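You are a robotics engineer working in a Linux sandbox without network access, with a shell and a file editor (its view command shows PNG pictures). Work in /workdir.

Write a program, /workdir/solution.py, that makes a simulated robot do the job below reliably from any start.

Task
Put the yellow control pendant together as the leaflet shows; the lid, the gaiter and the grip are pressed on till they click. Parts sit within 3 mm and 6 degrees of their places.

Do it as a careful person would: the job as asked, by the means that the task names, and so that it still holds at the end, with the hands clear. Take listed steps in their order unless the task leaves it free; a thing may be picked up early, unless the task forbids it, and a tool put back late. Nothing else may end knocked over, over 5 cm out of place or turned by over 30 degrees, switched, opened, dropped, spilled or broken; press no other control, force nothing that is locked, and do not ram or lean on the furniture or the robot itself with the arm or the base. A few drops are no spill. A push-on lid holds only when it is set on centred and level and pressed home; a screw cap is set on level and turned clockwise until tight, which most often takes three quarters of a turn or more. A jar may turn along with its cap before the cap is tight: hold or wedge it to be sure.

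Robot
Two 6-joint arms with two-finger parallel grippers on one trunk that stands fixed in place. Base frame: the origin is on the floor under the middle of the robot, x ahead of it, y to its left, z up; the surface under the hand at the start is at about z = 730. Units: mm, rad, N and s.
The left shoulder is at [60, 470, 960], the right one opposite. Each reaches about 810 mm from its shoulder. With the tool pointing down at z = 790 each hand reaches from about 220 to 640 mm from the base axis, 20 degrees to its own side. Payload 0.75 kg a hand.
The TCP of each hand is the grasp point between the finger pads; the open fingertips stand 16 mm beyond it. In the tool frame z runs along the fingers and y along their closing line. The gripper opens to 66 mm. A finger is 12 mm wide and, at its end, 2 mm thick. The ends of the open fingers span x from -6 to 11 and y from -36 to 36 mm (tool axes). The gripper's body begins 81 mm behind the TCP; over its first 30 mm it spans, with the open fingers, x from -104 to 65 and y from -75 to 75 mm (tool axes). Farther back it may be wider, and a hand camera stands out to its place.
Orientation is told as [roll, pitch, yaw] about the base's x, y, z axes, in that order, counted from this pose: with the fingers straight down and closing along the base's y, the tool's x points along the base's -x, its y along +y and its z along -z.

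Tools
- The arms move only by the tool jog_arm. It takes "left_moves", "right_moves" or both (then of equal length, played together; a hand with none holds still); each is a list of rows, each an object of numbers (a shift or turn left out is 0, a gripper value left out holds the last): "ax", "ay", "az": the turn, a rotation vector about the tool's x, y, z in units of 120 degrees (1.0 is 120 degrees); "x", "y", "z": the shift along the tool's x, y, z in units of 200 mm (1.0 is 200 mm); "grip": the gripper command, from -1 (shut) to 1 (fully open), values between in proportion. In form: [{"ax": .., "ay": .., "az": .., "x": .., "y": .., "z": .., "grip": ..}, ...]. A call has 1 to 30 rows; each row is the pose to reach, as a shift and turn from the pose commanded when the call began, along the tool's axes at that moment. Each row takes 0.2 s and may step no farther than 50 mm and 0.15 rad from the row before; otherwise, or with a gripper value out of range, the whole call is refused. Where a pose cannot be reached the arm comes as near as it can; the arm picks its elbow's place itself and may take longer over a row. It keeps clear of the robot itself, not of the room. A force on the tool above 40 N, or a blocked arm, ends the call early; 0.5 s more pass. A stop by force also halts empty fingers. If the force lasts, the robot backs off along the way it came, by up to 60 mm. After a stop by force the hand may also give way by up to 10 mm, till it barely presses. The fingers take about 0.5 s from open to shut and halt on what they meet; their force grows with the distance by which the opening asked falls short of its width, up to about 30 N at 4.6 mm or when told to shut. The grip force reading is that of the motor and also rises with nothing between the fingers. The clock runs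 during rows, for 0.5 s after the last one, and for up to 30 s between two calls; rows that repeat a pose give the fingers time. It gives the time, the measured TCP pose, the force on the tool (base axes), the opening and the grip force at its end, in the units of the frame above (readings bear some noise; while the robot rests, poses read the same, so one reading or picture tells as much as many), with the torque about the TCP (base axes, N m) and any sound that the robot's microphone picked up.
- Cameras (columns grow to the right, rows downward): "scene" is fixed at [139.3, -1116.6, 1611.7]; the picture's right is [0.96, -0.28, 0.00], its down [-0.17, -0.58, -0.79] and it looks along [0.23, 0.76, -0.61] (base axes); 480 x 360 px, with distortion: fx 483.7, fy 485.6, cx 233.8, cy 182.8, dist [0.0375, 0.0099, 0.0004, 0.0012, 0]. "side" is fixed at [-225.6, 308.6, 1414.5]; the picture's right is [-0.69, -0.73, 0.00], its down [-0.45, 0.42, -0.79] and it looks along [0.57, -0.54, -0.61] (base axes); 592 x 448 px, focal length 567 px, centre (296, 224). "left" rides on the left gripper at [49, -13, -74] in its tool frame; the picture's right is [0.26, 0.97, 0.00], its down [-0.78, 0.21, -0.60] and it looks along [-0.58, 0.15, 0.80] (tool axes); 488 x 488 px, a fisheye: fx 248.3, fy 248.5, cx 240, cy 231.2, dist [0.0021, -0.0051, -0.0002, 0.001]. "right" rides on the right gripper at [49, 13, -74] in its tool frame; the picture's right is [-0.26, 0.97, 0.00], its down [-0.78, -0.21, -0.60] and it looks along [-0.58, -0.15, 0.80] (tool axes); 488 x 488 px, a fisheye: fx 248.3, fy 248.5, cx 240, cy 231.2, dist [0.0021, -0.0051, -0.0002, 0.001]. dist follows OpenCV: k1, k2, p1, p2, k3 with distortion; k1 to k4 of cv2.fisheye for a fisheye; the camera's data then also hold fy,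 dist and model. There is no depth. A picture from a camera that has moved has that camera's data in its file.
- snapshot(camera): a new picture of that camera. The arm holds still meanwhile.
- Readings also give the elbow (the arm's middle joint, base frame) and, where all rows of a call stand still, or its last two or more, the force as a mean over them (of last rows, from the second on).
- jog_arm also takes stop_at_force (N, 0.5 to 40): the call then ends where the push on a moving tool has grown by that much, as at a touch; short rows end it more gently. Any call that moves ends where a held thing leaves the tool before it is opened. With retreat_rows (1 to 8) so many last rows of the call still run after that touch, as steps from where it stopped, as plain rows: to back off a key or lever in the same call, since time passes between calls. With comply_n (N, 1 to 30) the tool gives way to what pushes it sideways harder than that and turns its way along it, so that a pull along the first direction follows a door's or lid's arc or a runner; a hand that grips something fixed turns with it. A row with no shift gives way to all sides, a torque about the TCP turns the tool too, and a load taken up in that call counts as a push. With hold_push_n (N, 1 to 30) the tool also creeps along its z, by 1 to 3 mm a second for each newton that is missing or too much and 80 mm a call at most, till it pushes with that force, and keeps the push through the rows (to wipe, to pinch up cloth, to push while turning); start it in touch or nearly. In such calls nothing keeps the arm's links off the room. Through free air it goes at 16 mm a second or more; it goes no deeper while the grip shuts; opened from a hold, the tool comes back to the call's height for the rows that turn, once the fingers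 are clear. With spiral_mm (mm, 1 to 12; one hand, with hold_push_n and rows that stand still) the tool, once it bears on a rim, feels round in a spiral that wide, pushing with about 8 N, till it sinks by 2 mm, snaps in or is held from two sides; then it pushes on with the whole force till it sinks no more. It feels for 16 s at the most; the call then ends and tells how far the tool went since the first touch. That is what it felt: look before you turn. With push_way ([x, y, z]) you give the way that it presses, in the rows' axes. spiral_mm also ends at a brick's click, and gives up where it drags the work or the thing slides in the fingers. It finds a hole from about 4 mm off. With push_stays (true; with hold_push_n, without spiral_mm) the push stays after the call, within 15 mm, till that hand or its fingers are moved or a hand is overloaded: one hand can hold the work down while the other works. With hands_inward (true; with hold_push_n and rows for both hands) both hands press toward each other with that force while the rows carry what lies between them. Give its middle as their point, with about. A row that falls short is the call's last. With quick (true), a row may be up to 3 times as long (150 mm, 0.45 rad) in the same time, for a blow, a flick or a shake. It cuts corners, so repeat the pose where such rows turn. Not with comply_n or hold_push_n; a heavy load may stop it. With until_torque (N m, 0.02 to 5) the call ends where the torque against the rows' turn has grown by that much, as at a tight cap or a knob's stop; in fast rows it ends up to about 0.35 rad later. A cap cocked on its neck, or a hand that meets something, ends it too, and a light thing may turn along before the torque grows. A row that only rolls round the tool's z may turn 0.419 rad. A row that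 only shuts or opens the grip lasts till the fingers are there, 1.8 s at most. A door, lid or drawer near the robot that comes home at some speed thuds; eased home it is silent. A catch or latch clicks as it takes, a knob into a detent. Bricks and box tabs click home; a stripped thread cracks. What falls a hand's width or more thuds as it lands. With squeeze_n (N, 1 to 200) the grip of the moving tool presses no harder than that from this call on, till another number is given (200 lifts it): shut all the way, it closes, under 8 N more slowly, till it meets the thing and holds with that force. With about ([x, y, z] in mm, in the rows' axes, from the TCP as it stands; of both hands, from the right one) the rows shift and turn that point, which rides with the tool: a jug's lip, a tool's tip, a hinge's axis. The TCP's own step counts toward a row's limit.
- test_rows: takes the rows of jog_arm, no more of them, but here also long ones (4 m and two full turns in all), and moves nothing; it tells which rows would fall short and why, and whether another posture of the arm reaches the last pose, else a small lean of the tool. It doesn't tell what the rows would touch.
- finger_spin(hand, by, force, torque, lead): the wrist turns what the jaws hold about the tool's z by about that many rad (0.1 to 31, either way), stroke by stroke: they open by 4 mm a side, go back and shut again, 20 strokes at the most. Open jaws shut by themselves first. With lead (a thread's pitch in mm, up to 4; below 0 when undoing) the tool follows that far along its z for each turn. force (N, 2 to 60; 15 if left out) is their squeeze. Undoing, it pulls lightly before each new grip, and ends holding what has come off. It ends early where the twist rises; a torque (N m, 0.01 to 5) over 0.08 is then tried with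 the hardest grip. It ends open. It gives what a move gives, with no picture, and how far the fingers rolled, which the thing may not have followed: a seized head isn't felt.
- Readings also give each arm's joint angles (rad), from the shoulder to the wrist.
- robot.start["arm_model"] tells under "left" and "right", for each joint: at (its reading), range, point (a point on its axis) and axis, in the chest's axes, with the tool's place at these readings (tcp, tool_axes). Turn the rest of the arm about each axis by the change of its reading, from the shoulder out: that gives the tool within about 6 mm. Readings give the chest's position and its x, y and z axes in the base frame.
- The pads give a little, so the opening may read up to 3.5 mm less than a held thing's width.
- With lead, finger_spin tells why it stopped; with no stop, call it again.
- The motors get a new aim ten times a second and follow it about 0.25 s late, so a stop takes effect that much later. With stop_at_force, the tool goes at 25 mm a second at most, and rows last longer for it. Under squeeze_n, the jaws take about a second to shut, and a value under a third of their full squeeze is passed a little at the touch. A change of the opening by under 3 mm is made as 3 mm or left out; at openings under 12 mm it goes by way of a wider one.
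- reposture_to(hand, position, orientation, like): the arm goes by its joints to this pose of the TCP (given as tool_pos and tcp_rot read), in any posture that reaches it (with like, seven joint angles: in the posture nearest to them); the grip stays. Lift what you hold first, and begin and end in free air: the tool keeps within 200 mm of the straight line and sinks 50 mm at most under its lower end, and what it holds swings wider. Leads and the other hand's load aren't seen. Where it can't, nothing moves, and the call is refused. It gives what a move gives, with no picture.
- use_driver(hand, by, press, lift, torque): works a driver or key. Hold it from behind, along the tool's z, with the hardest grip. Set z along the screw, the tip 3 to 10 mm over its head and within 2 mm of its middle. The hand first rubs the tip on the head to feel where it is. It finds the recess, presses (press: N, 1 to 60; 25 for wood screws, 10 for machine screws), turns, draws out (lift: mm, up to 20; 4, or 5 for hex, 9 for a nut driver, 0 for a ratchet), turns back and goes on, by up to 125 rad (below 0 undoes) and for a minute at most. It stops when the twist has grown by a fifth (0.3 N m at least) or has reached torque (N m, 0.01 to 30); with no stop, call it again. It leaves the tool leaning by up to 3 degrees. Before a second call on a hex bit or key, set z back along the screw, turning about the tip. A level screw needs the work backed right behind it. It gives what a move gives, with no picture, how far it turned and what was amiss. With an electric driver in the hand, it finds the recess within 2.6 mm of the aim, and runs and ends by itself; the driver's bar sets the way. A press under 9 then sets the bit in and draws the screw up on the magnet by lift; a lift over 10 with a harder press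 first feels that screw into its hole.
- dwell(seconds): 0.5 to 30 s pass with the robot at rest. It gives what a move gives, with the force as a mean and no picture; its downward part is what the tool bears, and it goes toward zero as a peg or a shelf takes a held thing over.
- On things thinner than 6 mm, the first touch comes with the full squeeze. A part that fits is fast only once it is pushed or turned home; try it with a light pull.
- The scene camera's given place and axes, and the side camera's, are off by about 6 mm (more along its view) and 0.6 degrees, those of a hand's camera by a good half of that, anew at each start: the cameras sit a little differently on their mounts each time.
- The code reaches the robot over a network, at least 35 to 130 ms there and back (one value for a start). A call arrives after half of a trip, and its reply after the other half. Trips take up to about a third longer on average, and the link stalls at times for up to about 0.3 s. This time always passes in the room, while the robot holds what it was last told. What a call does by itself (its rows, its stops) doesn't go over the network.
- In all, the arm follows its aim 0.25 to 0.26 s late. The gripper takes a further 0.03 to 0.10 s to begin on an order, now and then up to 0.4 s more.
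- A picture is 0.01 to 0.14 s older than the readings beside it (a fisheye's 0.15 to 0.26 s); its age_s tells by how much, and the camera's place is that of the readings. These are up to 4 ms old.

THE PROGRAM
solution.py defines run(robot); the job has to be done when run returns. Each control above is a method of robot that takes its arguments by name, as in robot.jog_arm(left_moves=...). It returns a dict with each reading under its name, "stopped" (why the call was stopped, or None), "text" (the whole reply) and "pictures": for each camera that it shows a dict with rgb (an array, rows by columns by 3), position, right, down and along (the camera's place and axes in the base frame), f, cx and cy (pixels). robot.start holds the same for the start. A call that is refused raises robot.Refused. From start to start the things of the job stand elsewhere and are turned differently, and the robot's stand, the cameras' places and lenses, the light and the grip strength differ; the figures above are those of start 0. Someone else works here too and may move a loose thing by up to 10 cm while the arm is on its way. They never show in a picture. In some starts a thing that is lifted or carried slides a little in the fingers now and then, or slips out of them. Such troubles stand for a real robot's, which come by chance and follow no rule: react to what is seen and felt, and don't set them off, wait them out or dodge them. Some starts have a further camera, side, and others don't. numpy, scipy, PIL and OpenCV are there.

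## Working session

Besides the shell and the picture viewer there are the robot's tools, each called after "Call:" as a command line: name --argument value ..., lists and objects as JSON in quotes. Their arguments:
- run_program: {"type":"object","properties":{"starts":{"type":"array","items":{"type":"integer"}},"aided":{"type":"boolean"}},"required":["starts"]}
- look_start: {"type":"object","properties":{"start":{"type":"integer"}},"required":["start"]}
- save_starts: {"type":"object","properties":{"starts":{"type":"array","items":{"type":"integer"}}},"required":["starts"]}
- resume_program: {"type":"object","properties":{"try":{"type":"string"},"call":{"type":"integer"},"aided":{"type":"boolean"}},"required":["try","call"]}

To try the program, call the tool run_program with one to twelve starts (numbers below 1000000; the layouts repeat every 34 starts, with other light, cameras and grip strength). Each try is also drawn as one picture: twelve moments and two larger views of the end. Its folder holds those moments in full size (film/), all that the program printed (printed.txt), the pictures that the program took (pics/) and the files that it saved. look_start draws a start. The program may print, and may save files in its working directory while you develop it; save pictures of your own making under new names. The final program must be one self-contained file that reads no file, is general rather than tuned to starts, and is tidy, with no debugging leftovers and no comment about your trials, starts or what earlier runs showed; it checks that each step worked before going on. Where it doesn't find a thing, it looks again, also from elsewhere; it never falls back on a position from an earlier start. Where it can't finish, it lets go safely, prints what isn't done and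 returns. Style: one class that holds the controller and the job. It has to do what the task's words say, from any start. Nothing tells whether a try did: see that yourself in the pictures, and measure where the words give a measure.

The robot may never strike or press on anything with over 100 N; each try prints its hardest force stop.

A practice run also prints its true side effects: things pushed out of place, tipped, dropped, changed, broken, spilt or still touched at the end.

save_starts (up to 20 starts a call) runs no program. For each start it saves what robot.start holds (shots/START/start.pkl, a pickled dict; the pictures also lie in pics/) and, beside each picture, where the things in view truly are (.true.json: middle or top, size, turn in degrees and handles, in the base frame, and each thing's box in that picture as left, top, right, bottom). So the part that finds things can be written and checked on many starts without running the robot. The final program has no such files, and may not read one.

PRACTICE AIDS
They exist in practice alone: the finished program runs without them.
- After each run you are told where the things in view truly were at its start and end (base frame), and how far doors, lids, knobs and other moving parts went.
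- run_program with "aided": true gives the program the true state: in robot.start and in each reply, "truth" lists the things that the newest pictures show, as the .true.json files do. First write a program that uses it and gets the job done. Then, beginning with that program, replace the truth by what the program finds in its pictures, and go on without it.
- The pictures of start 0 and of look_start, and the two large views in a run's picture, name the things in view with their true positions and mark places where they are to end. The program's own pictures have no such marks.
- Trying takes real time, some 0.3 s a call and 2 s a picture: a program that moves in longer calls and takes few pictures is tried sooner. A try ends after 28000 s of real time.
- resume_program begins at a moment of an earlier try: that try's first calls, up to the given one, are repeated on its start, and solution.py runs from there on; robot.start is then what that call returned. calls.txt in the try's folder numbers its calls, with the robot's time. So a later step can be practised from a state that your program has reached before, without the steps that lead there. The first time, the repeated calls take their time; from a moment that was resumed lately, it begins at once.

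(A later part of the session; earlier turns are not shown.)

View /workdir/v/ga.png

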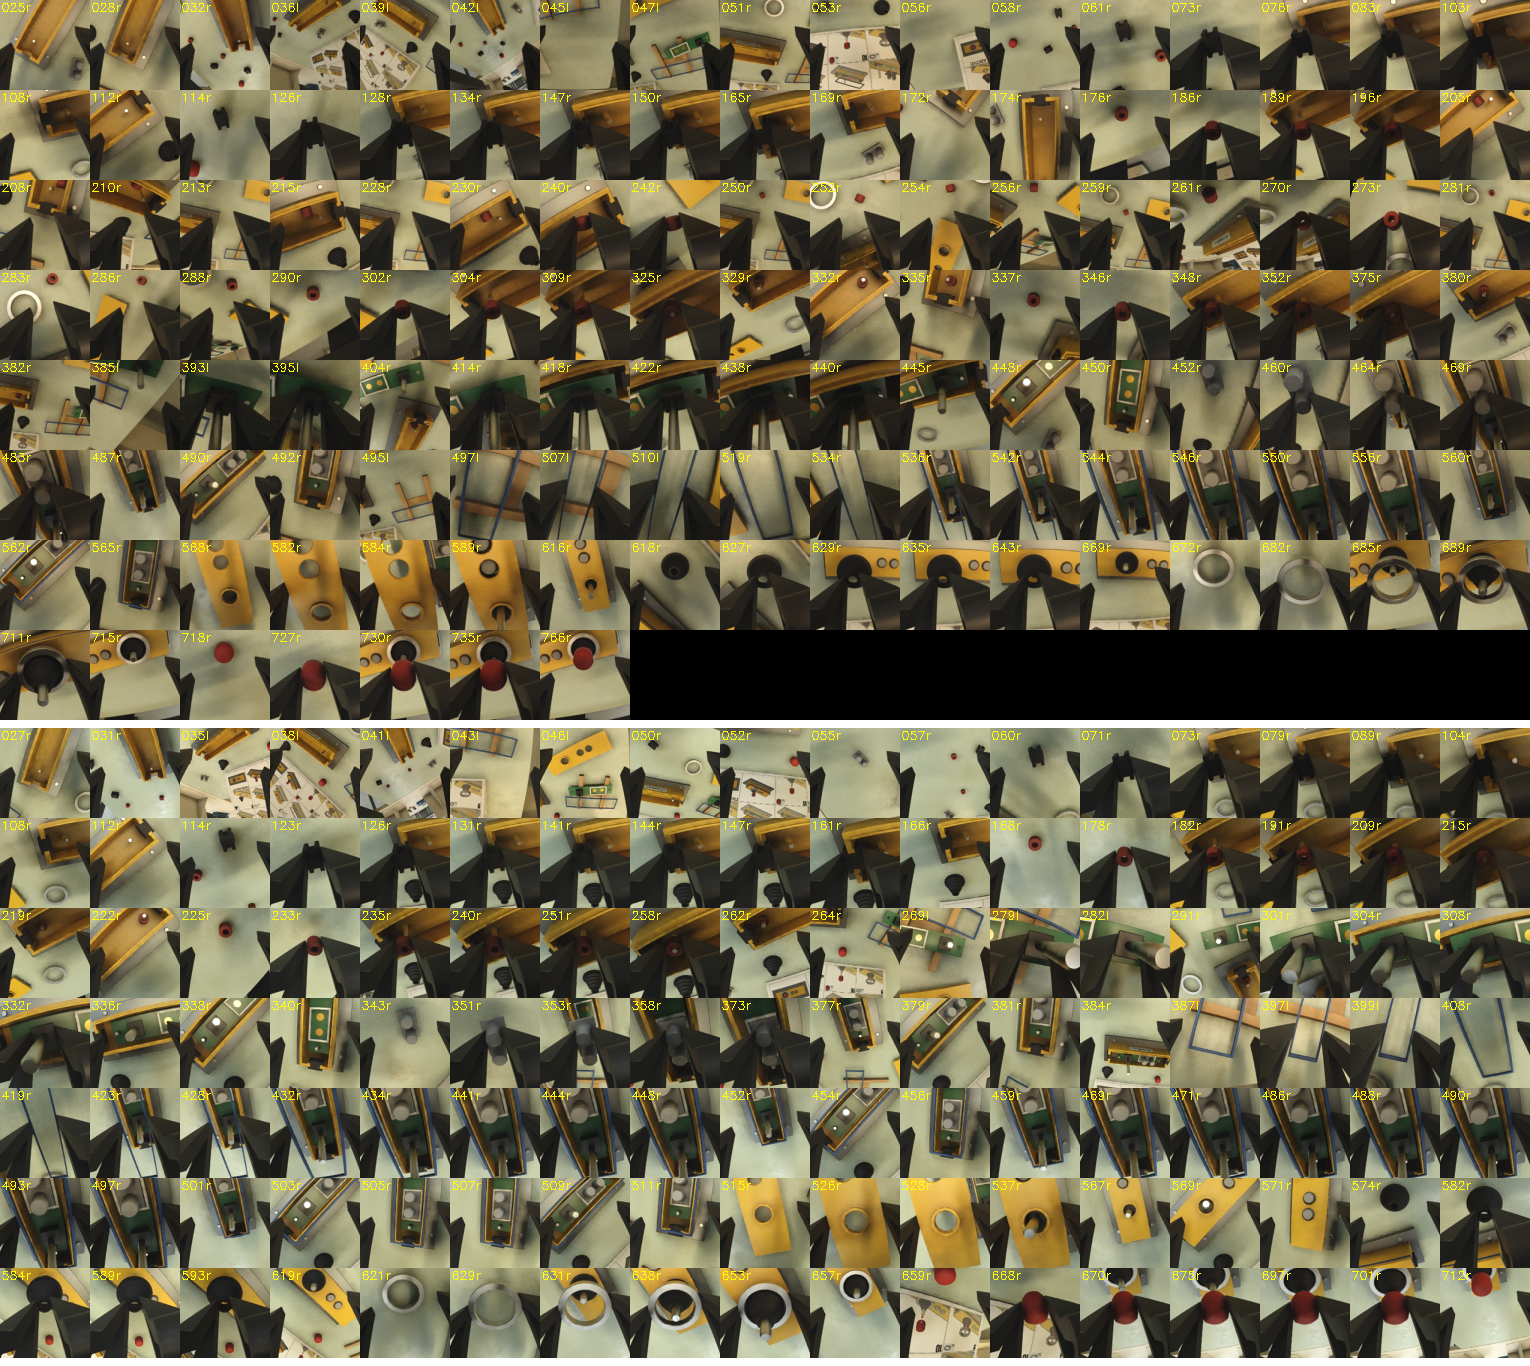

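View /workdir/v/gb.png

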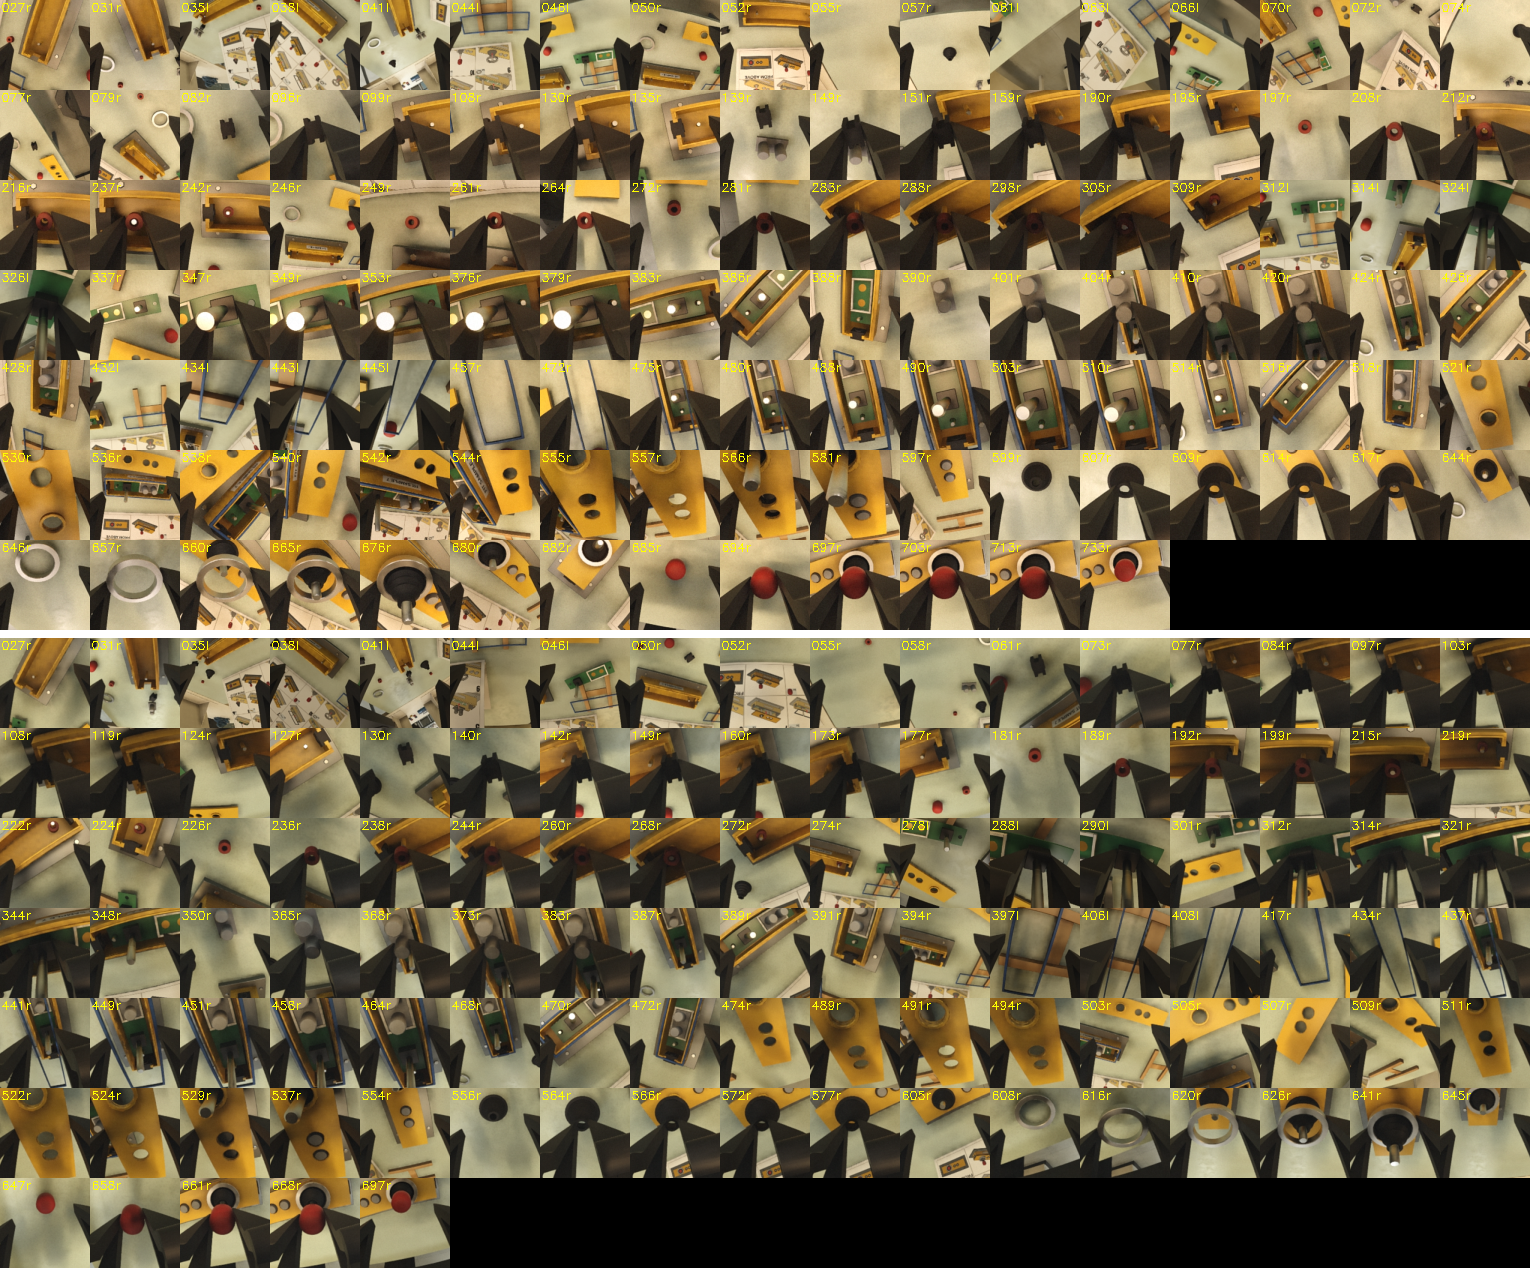

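View /workdir/v/gc.png

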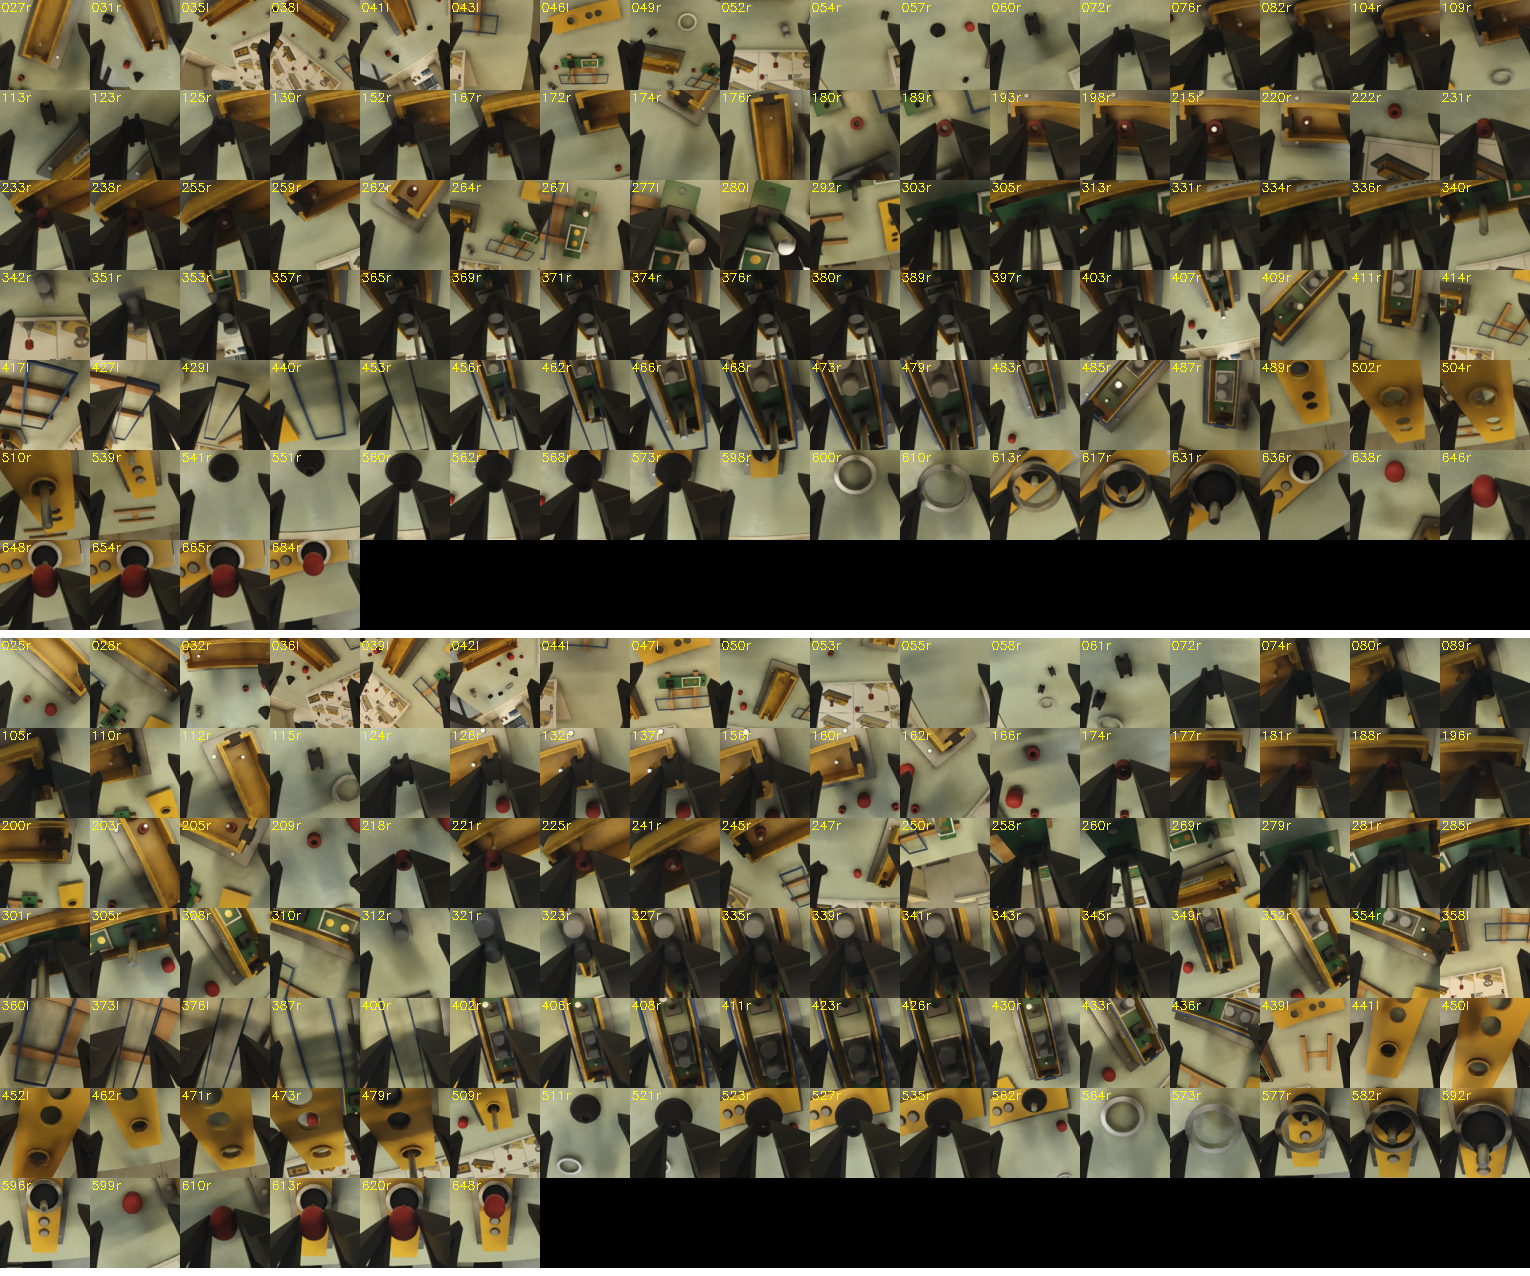

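View /workdir/v/gd.png

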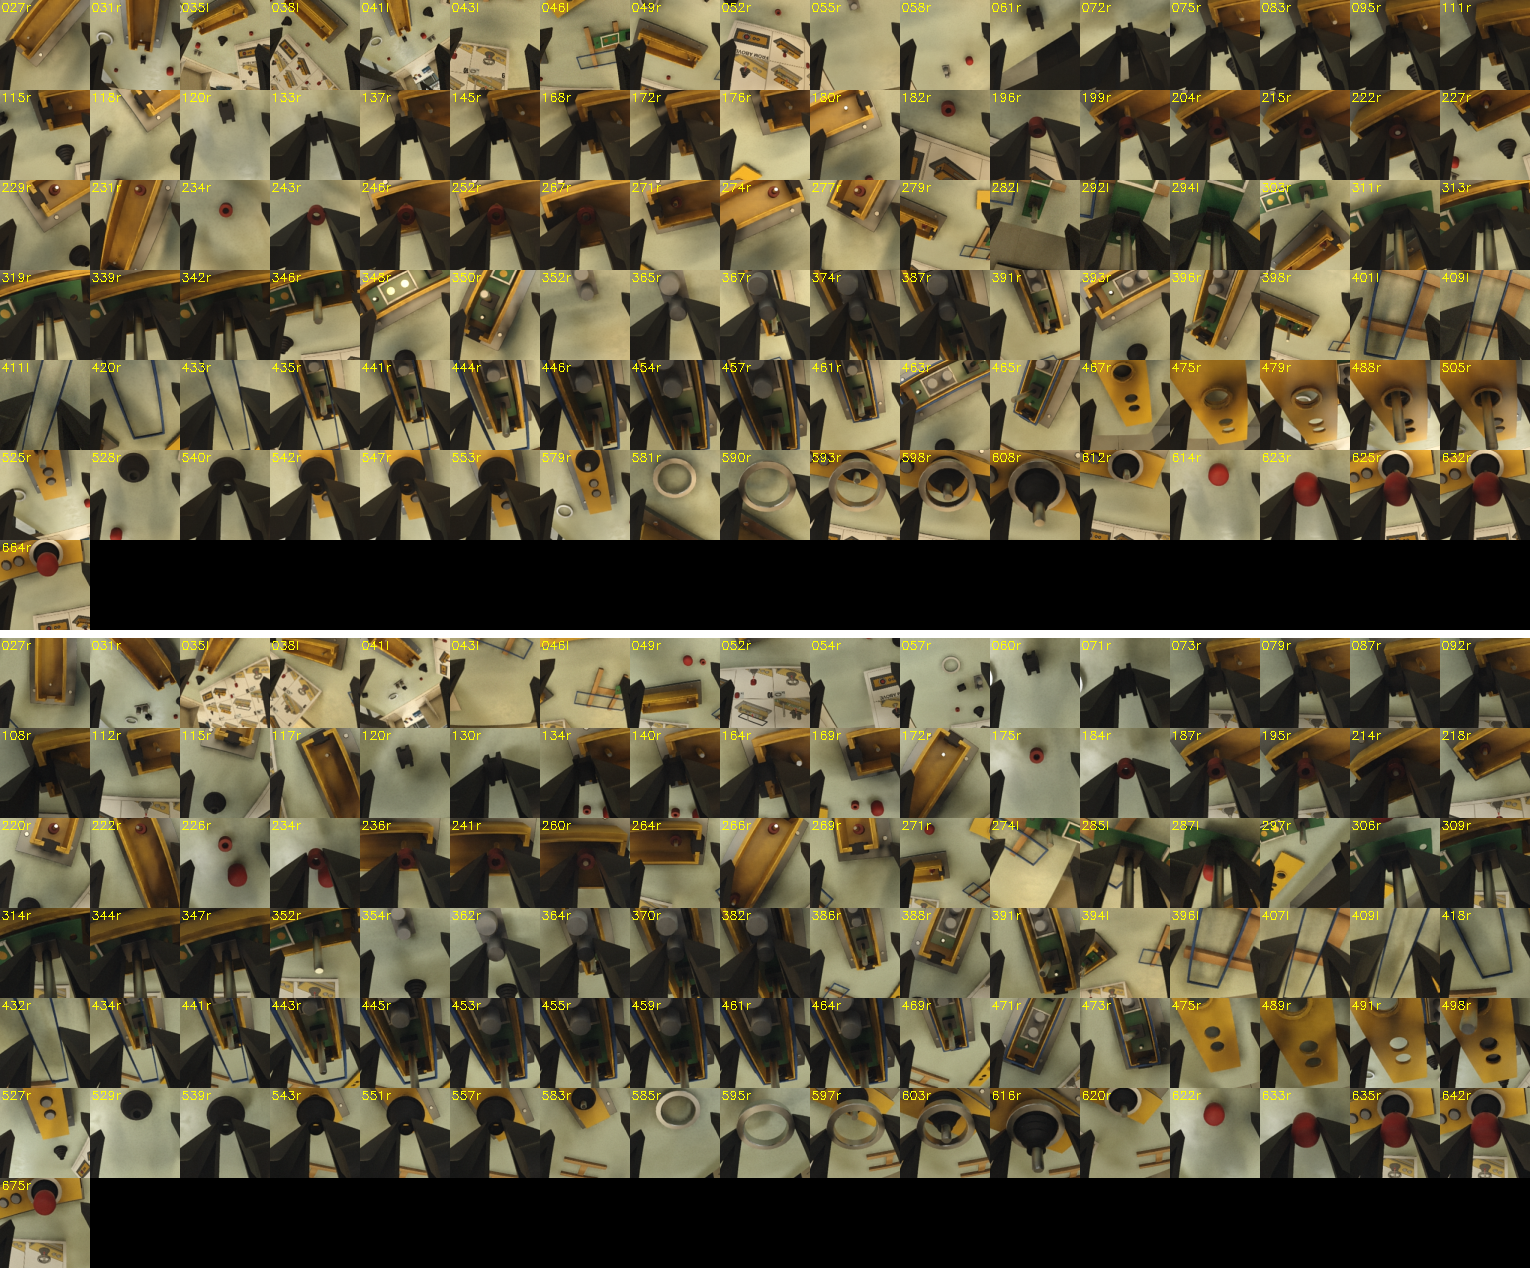

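View /workdir/v/ge.png

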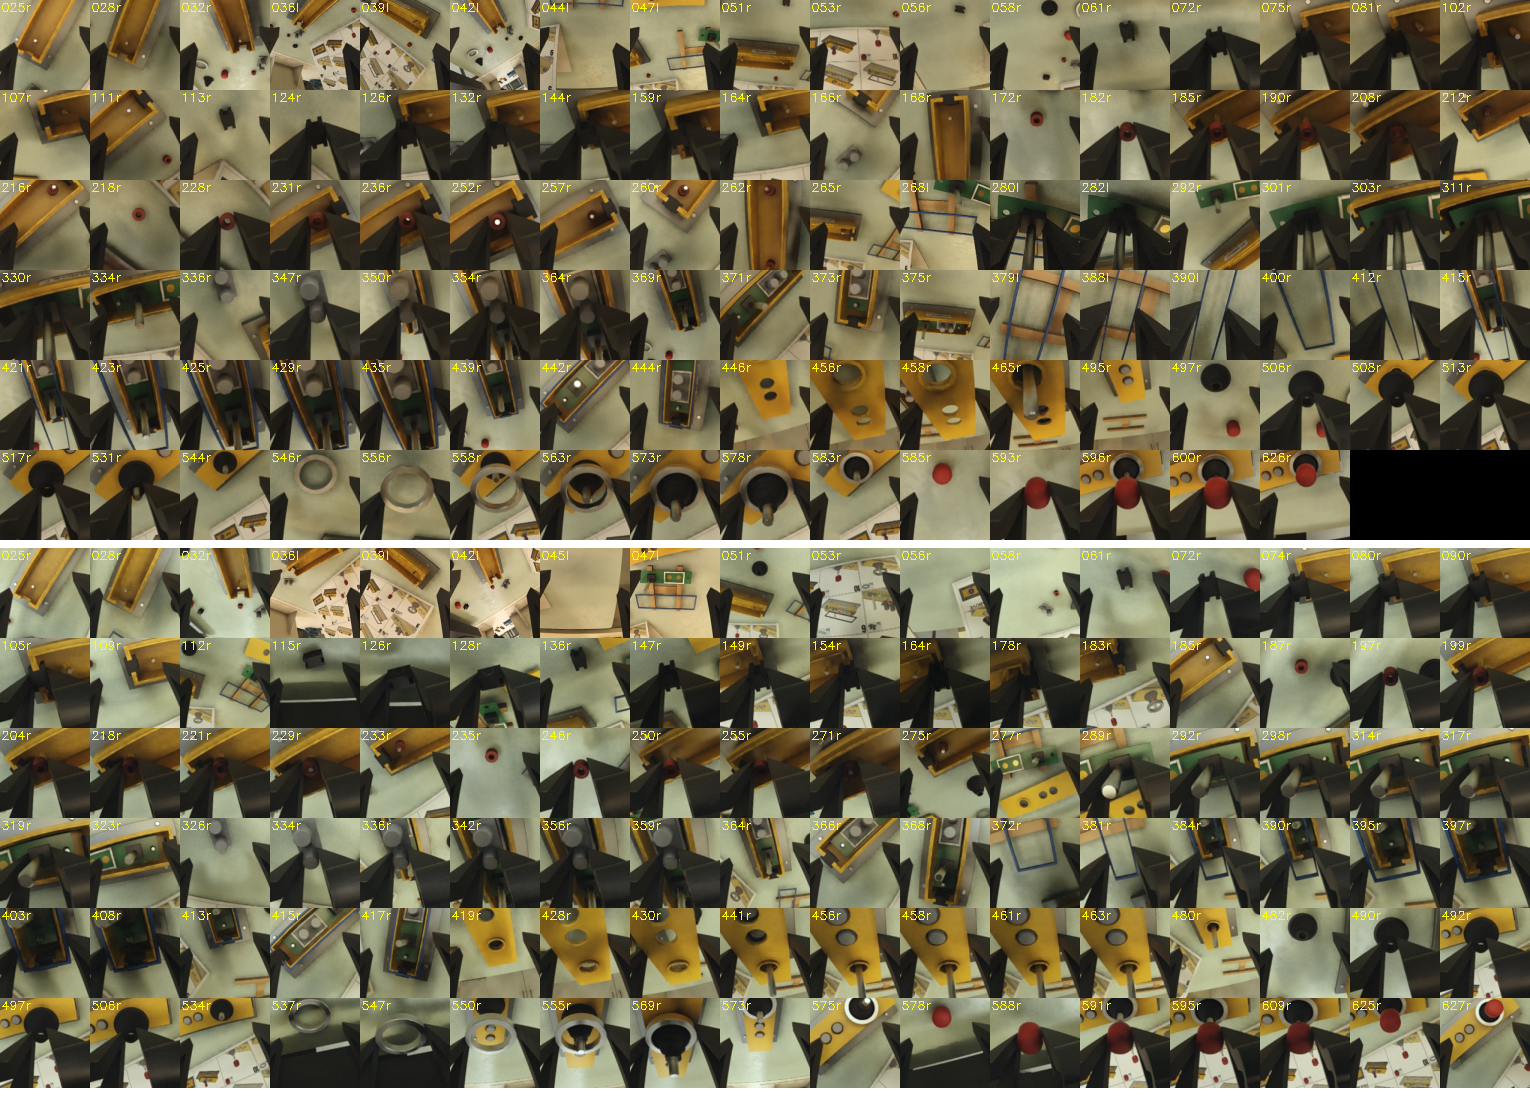

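View /workdir/v/gf.png

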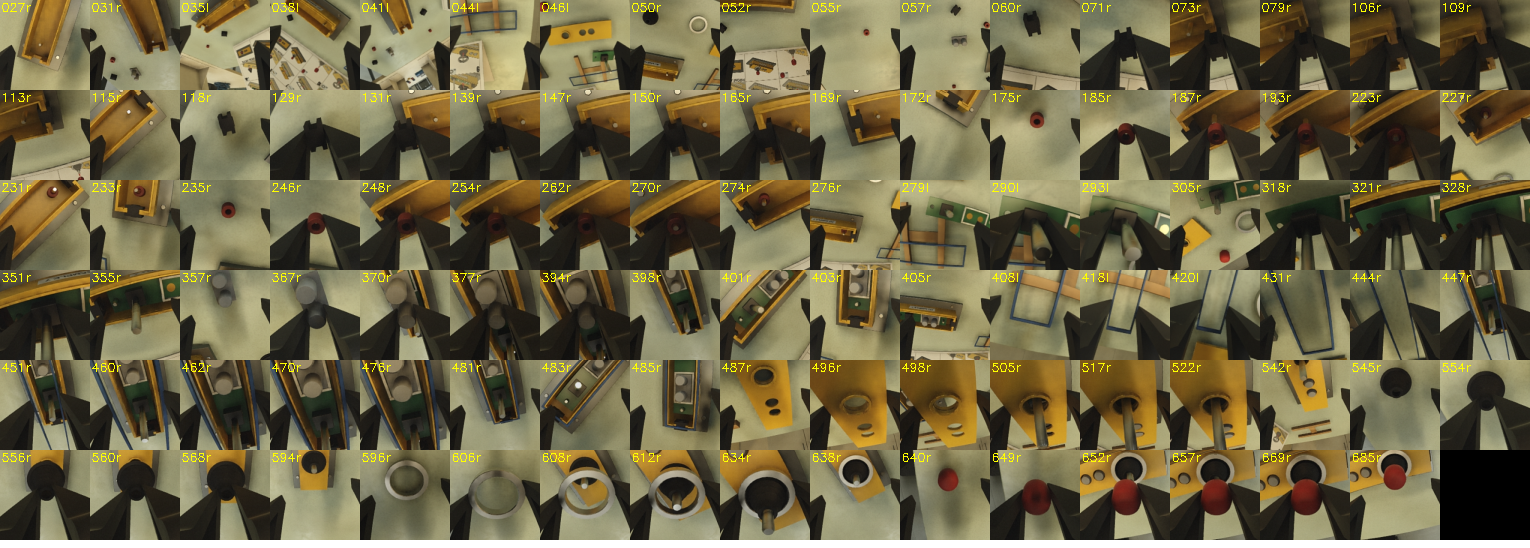

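```bash
cd /workdir; cmp final.py solution.py && cmp solution.py runs/069_start524/solution.py && echo same; grep -n "#" solution.py | head -70; grep -n "^class \|^def run\|^import\|^from\|print(" solution.py
```

```text
same
18:# ---------------------------------------------------------------- geometry
141:# ---------------------------------------------------------------- shapes
320:# ---------------------------------------------------------------- colours
323:# For each colour: its lightness, redness and yellowness beside the table's, how much these vary, and how sharp its edges are.
345:# The leaflet stands behind the work and faces the robot.
349:# ---------------------------------------------------------------- pictures
616:# ---------------------------------------------------------------- arms
727:# ---------------------------------------------------------------- the hand and the things
738:# The robot's own stand is a slab that overhangs the table's near edge.
789:# A place on the table that both hands reach.
794:# Further tilts, for a part that leans away from the hand.
796:# Small turns of the hand about its fingertips, which a part follows as the fingers shut.
801:# How widely a part that catches is rubbed about, try by try.
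803:# Wide rubs on the stick would pull the gaiter loose, so the grip is tried at spots round its seat instead.
924:# Upside down, a grommet has the same outline; the face that is then on top shows two dark seams.
975:# Where the fingertips stand to press on a part that is in its seat; the collar bears on the gaiter and the lid.
1054:# ---------------------------------------------------------------- the controller and the job
1060:# A fallen part is turned up by this much and then tips onto its foot.
1062:# An upward force above this tells that the hand bears on something.
1066:# Places to look at, in a first and a second sweep of the table.
1069:# Views of the case that tell an arm's errors: the distance, the hand's lean, the side that it leans to, and its roll.
1074:# Views from higher up, for places close by the stand.
1076:# How far a pose may be off, in shifts and turns.
1080:# A part that is held by a round key may also spin, and a long one may swing.
1120:    # ------------------------------------------------------------ moving
1296:    # ------------------------------------------------------------ looking
1505:    # ------------------------------------------------------------ getting ready
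1584:    # ------------------------------------------------------------ planning
1728:    # ------------------------------------------------------------ handling parts
6:import re
7:from dataclasses import dataclass
8:from functools import cached_property, lru_cache
9:from itertools import islice, product, takewhile
11:import cv2
12:import numpy as np
13:from scipy import ndimage
14:from scipy.optimize import least_squares
15:from scipy.spatial import ConvexHull, Delaunay
16:from scipy.spatial.transform import Rotation
171:class Solid:
202:class Hull(Solid):
231:class Round(Solid):
265:class Moved:
359:class Picture:
462:class Pattern:
525:class Outline:
624:class Arm:
808:class Grasp:
828:class Hold:
835:class Fall:
849:class Kind:
980:class Thing:
1012:class Load:
1034:class Plan:
1085:class Trouble(Exception):
1089:class PendantJob:
2146:                    print(f"While withdrawing: {trouble}.")
2156:            print("The pendant is put together.")
2159:            print(f"Stopped: {trouble}." + f" Not fitted: {', '.join(loose)}." * bool(loose))
2163:def run(robot):
```

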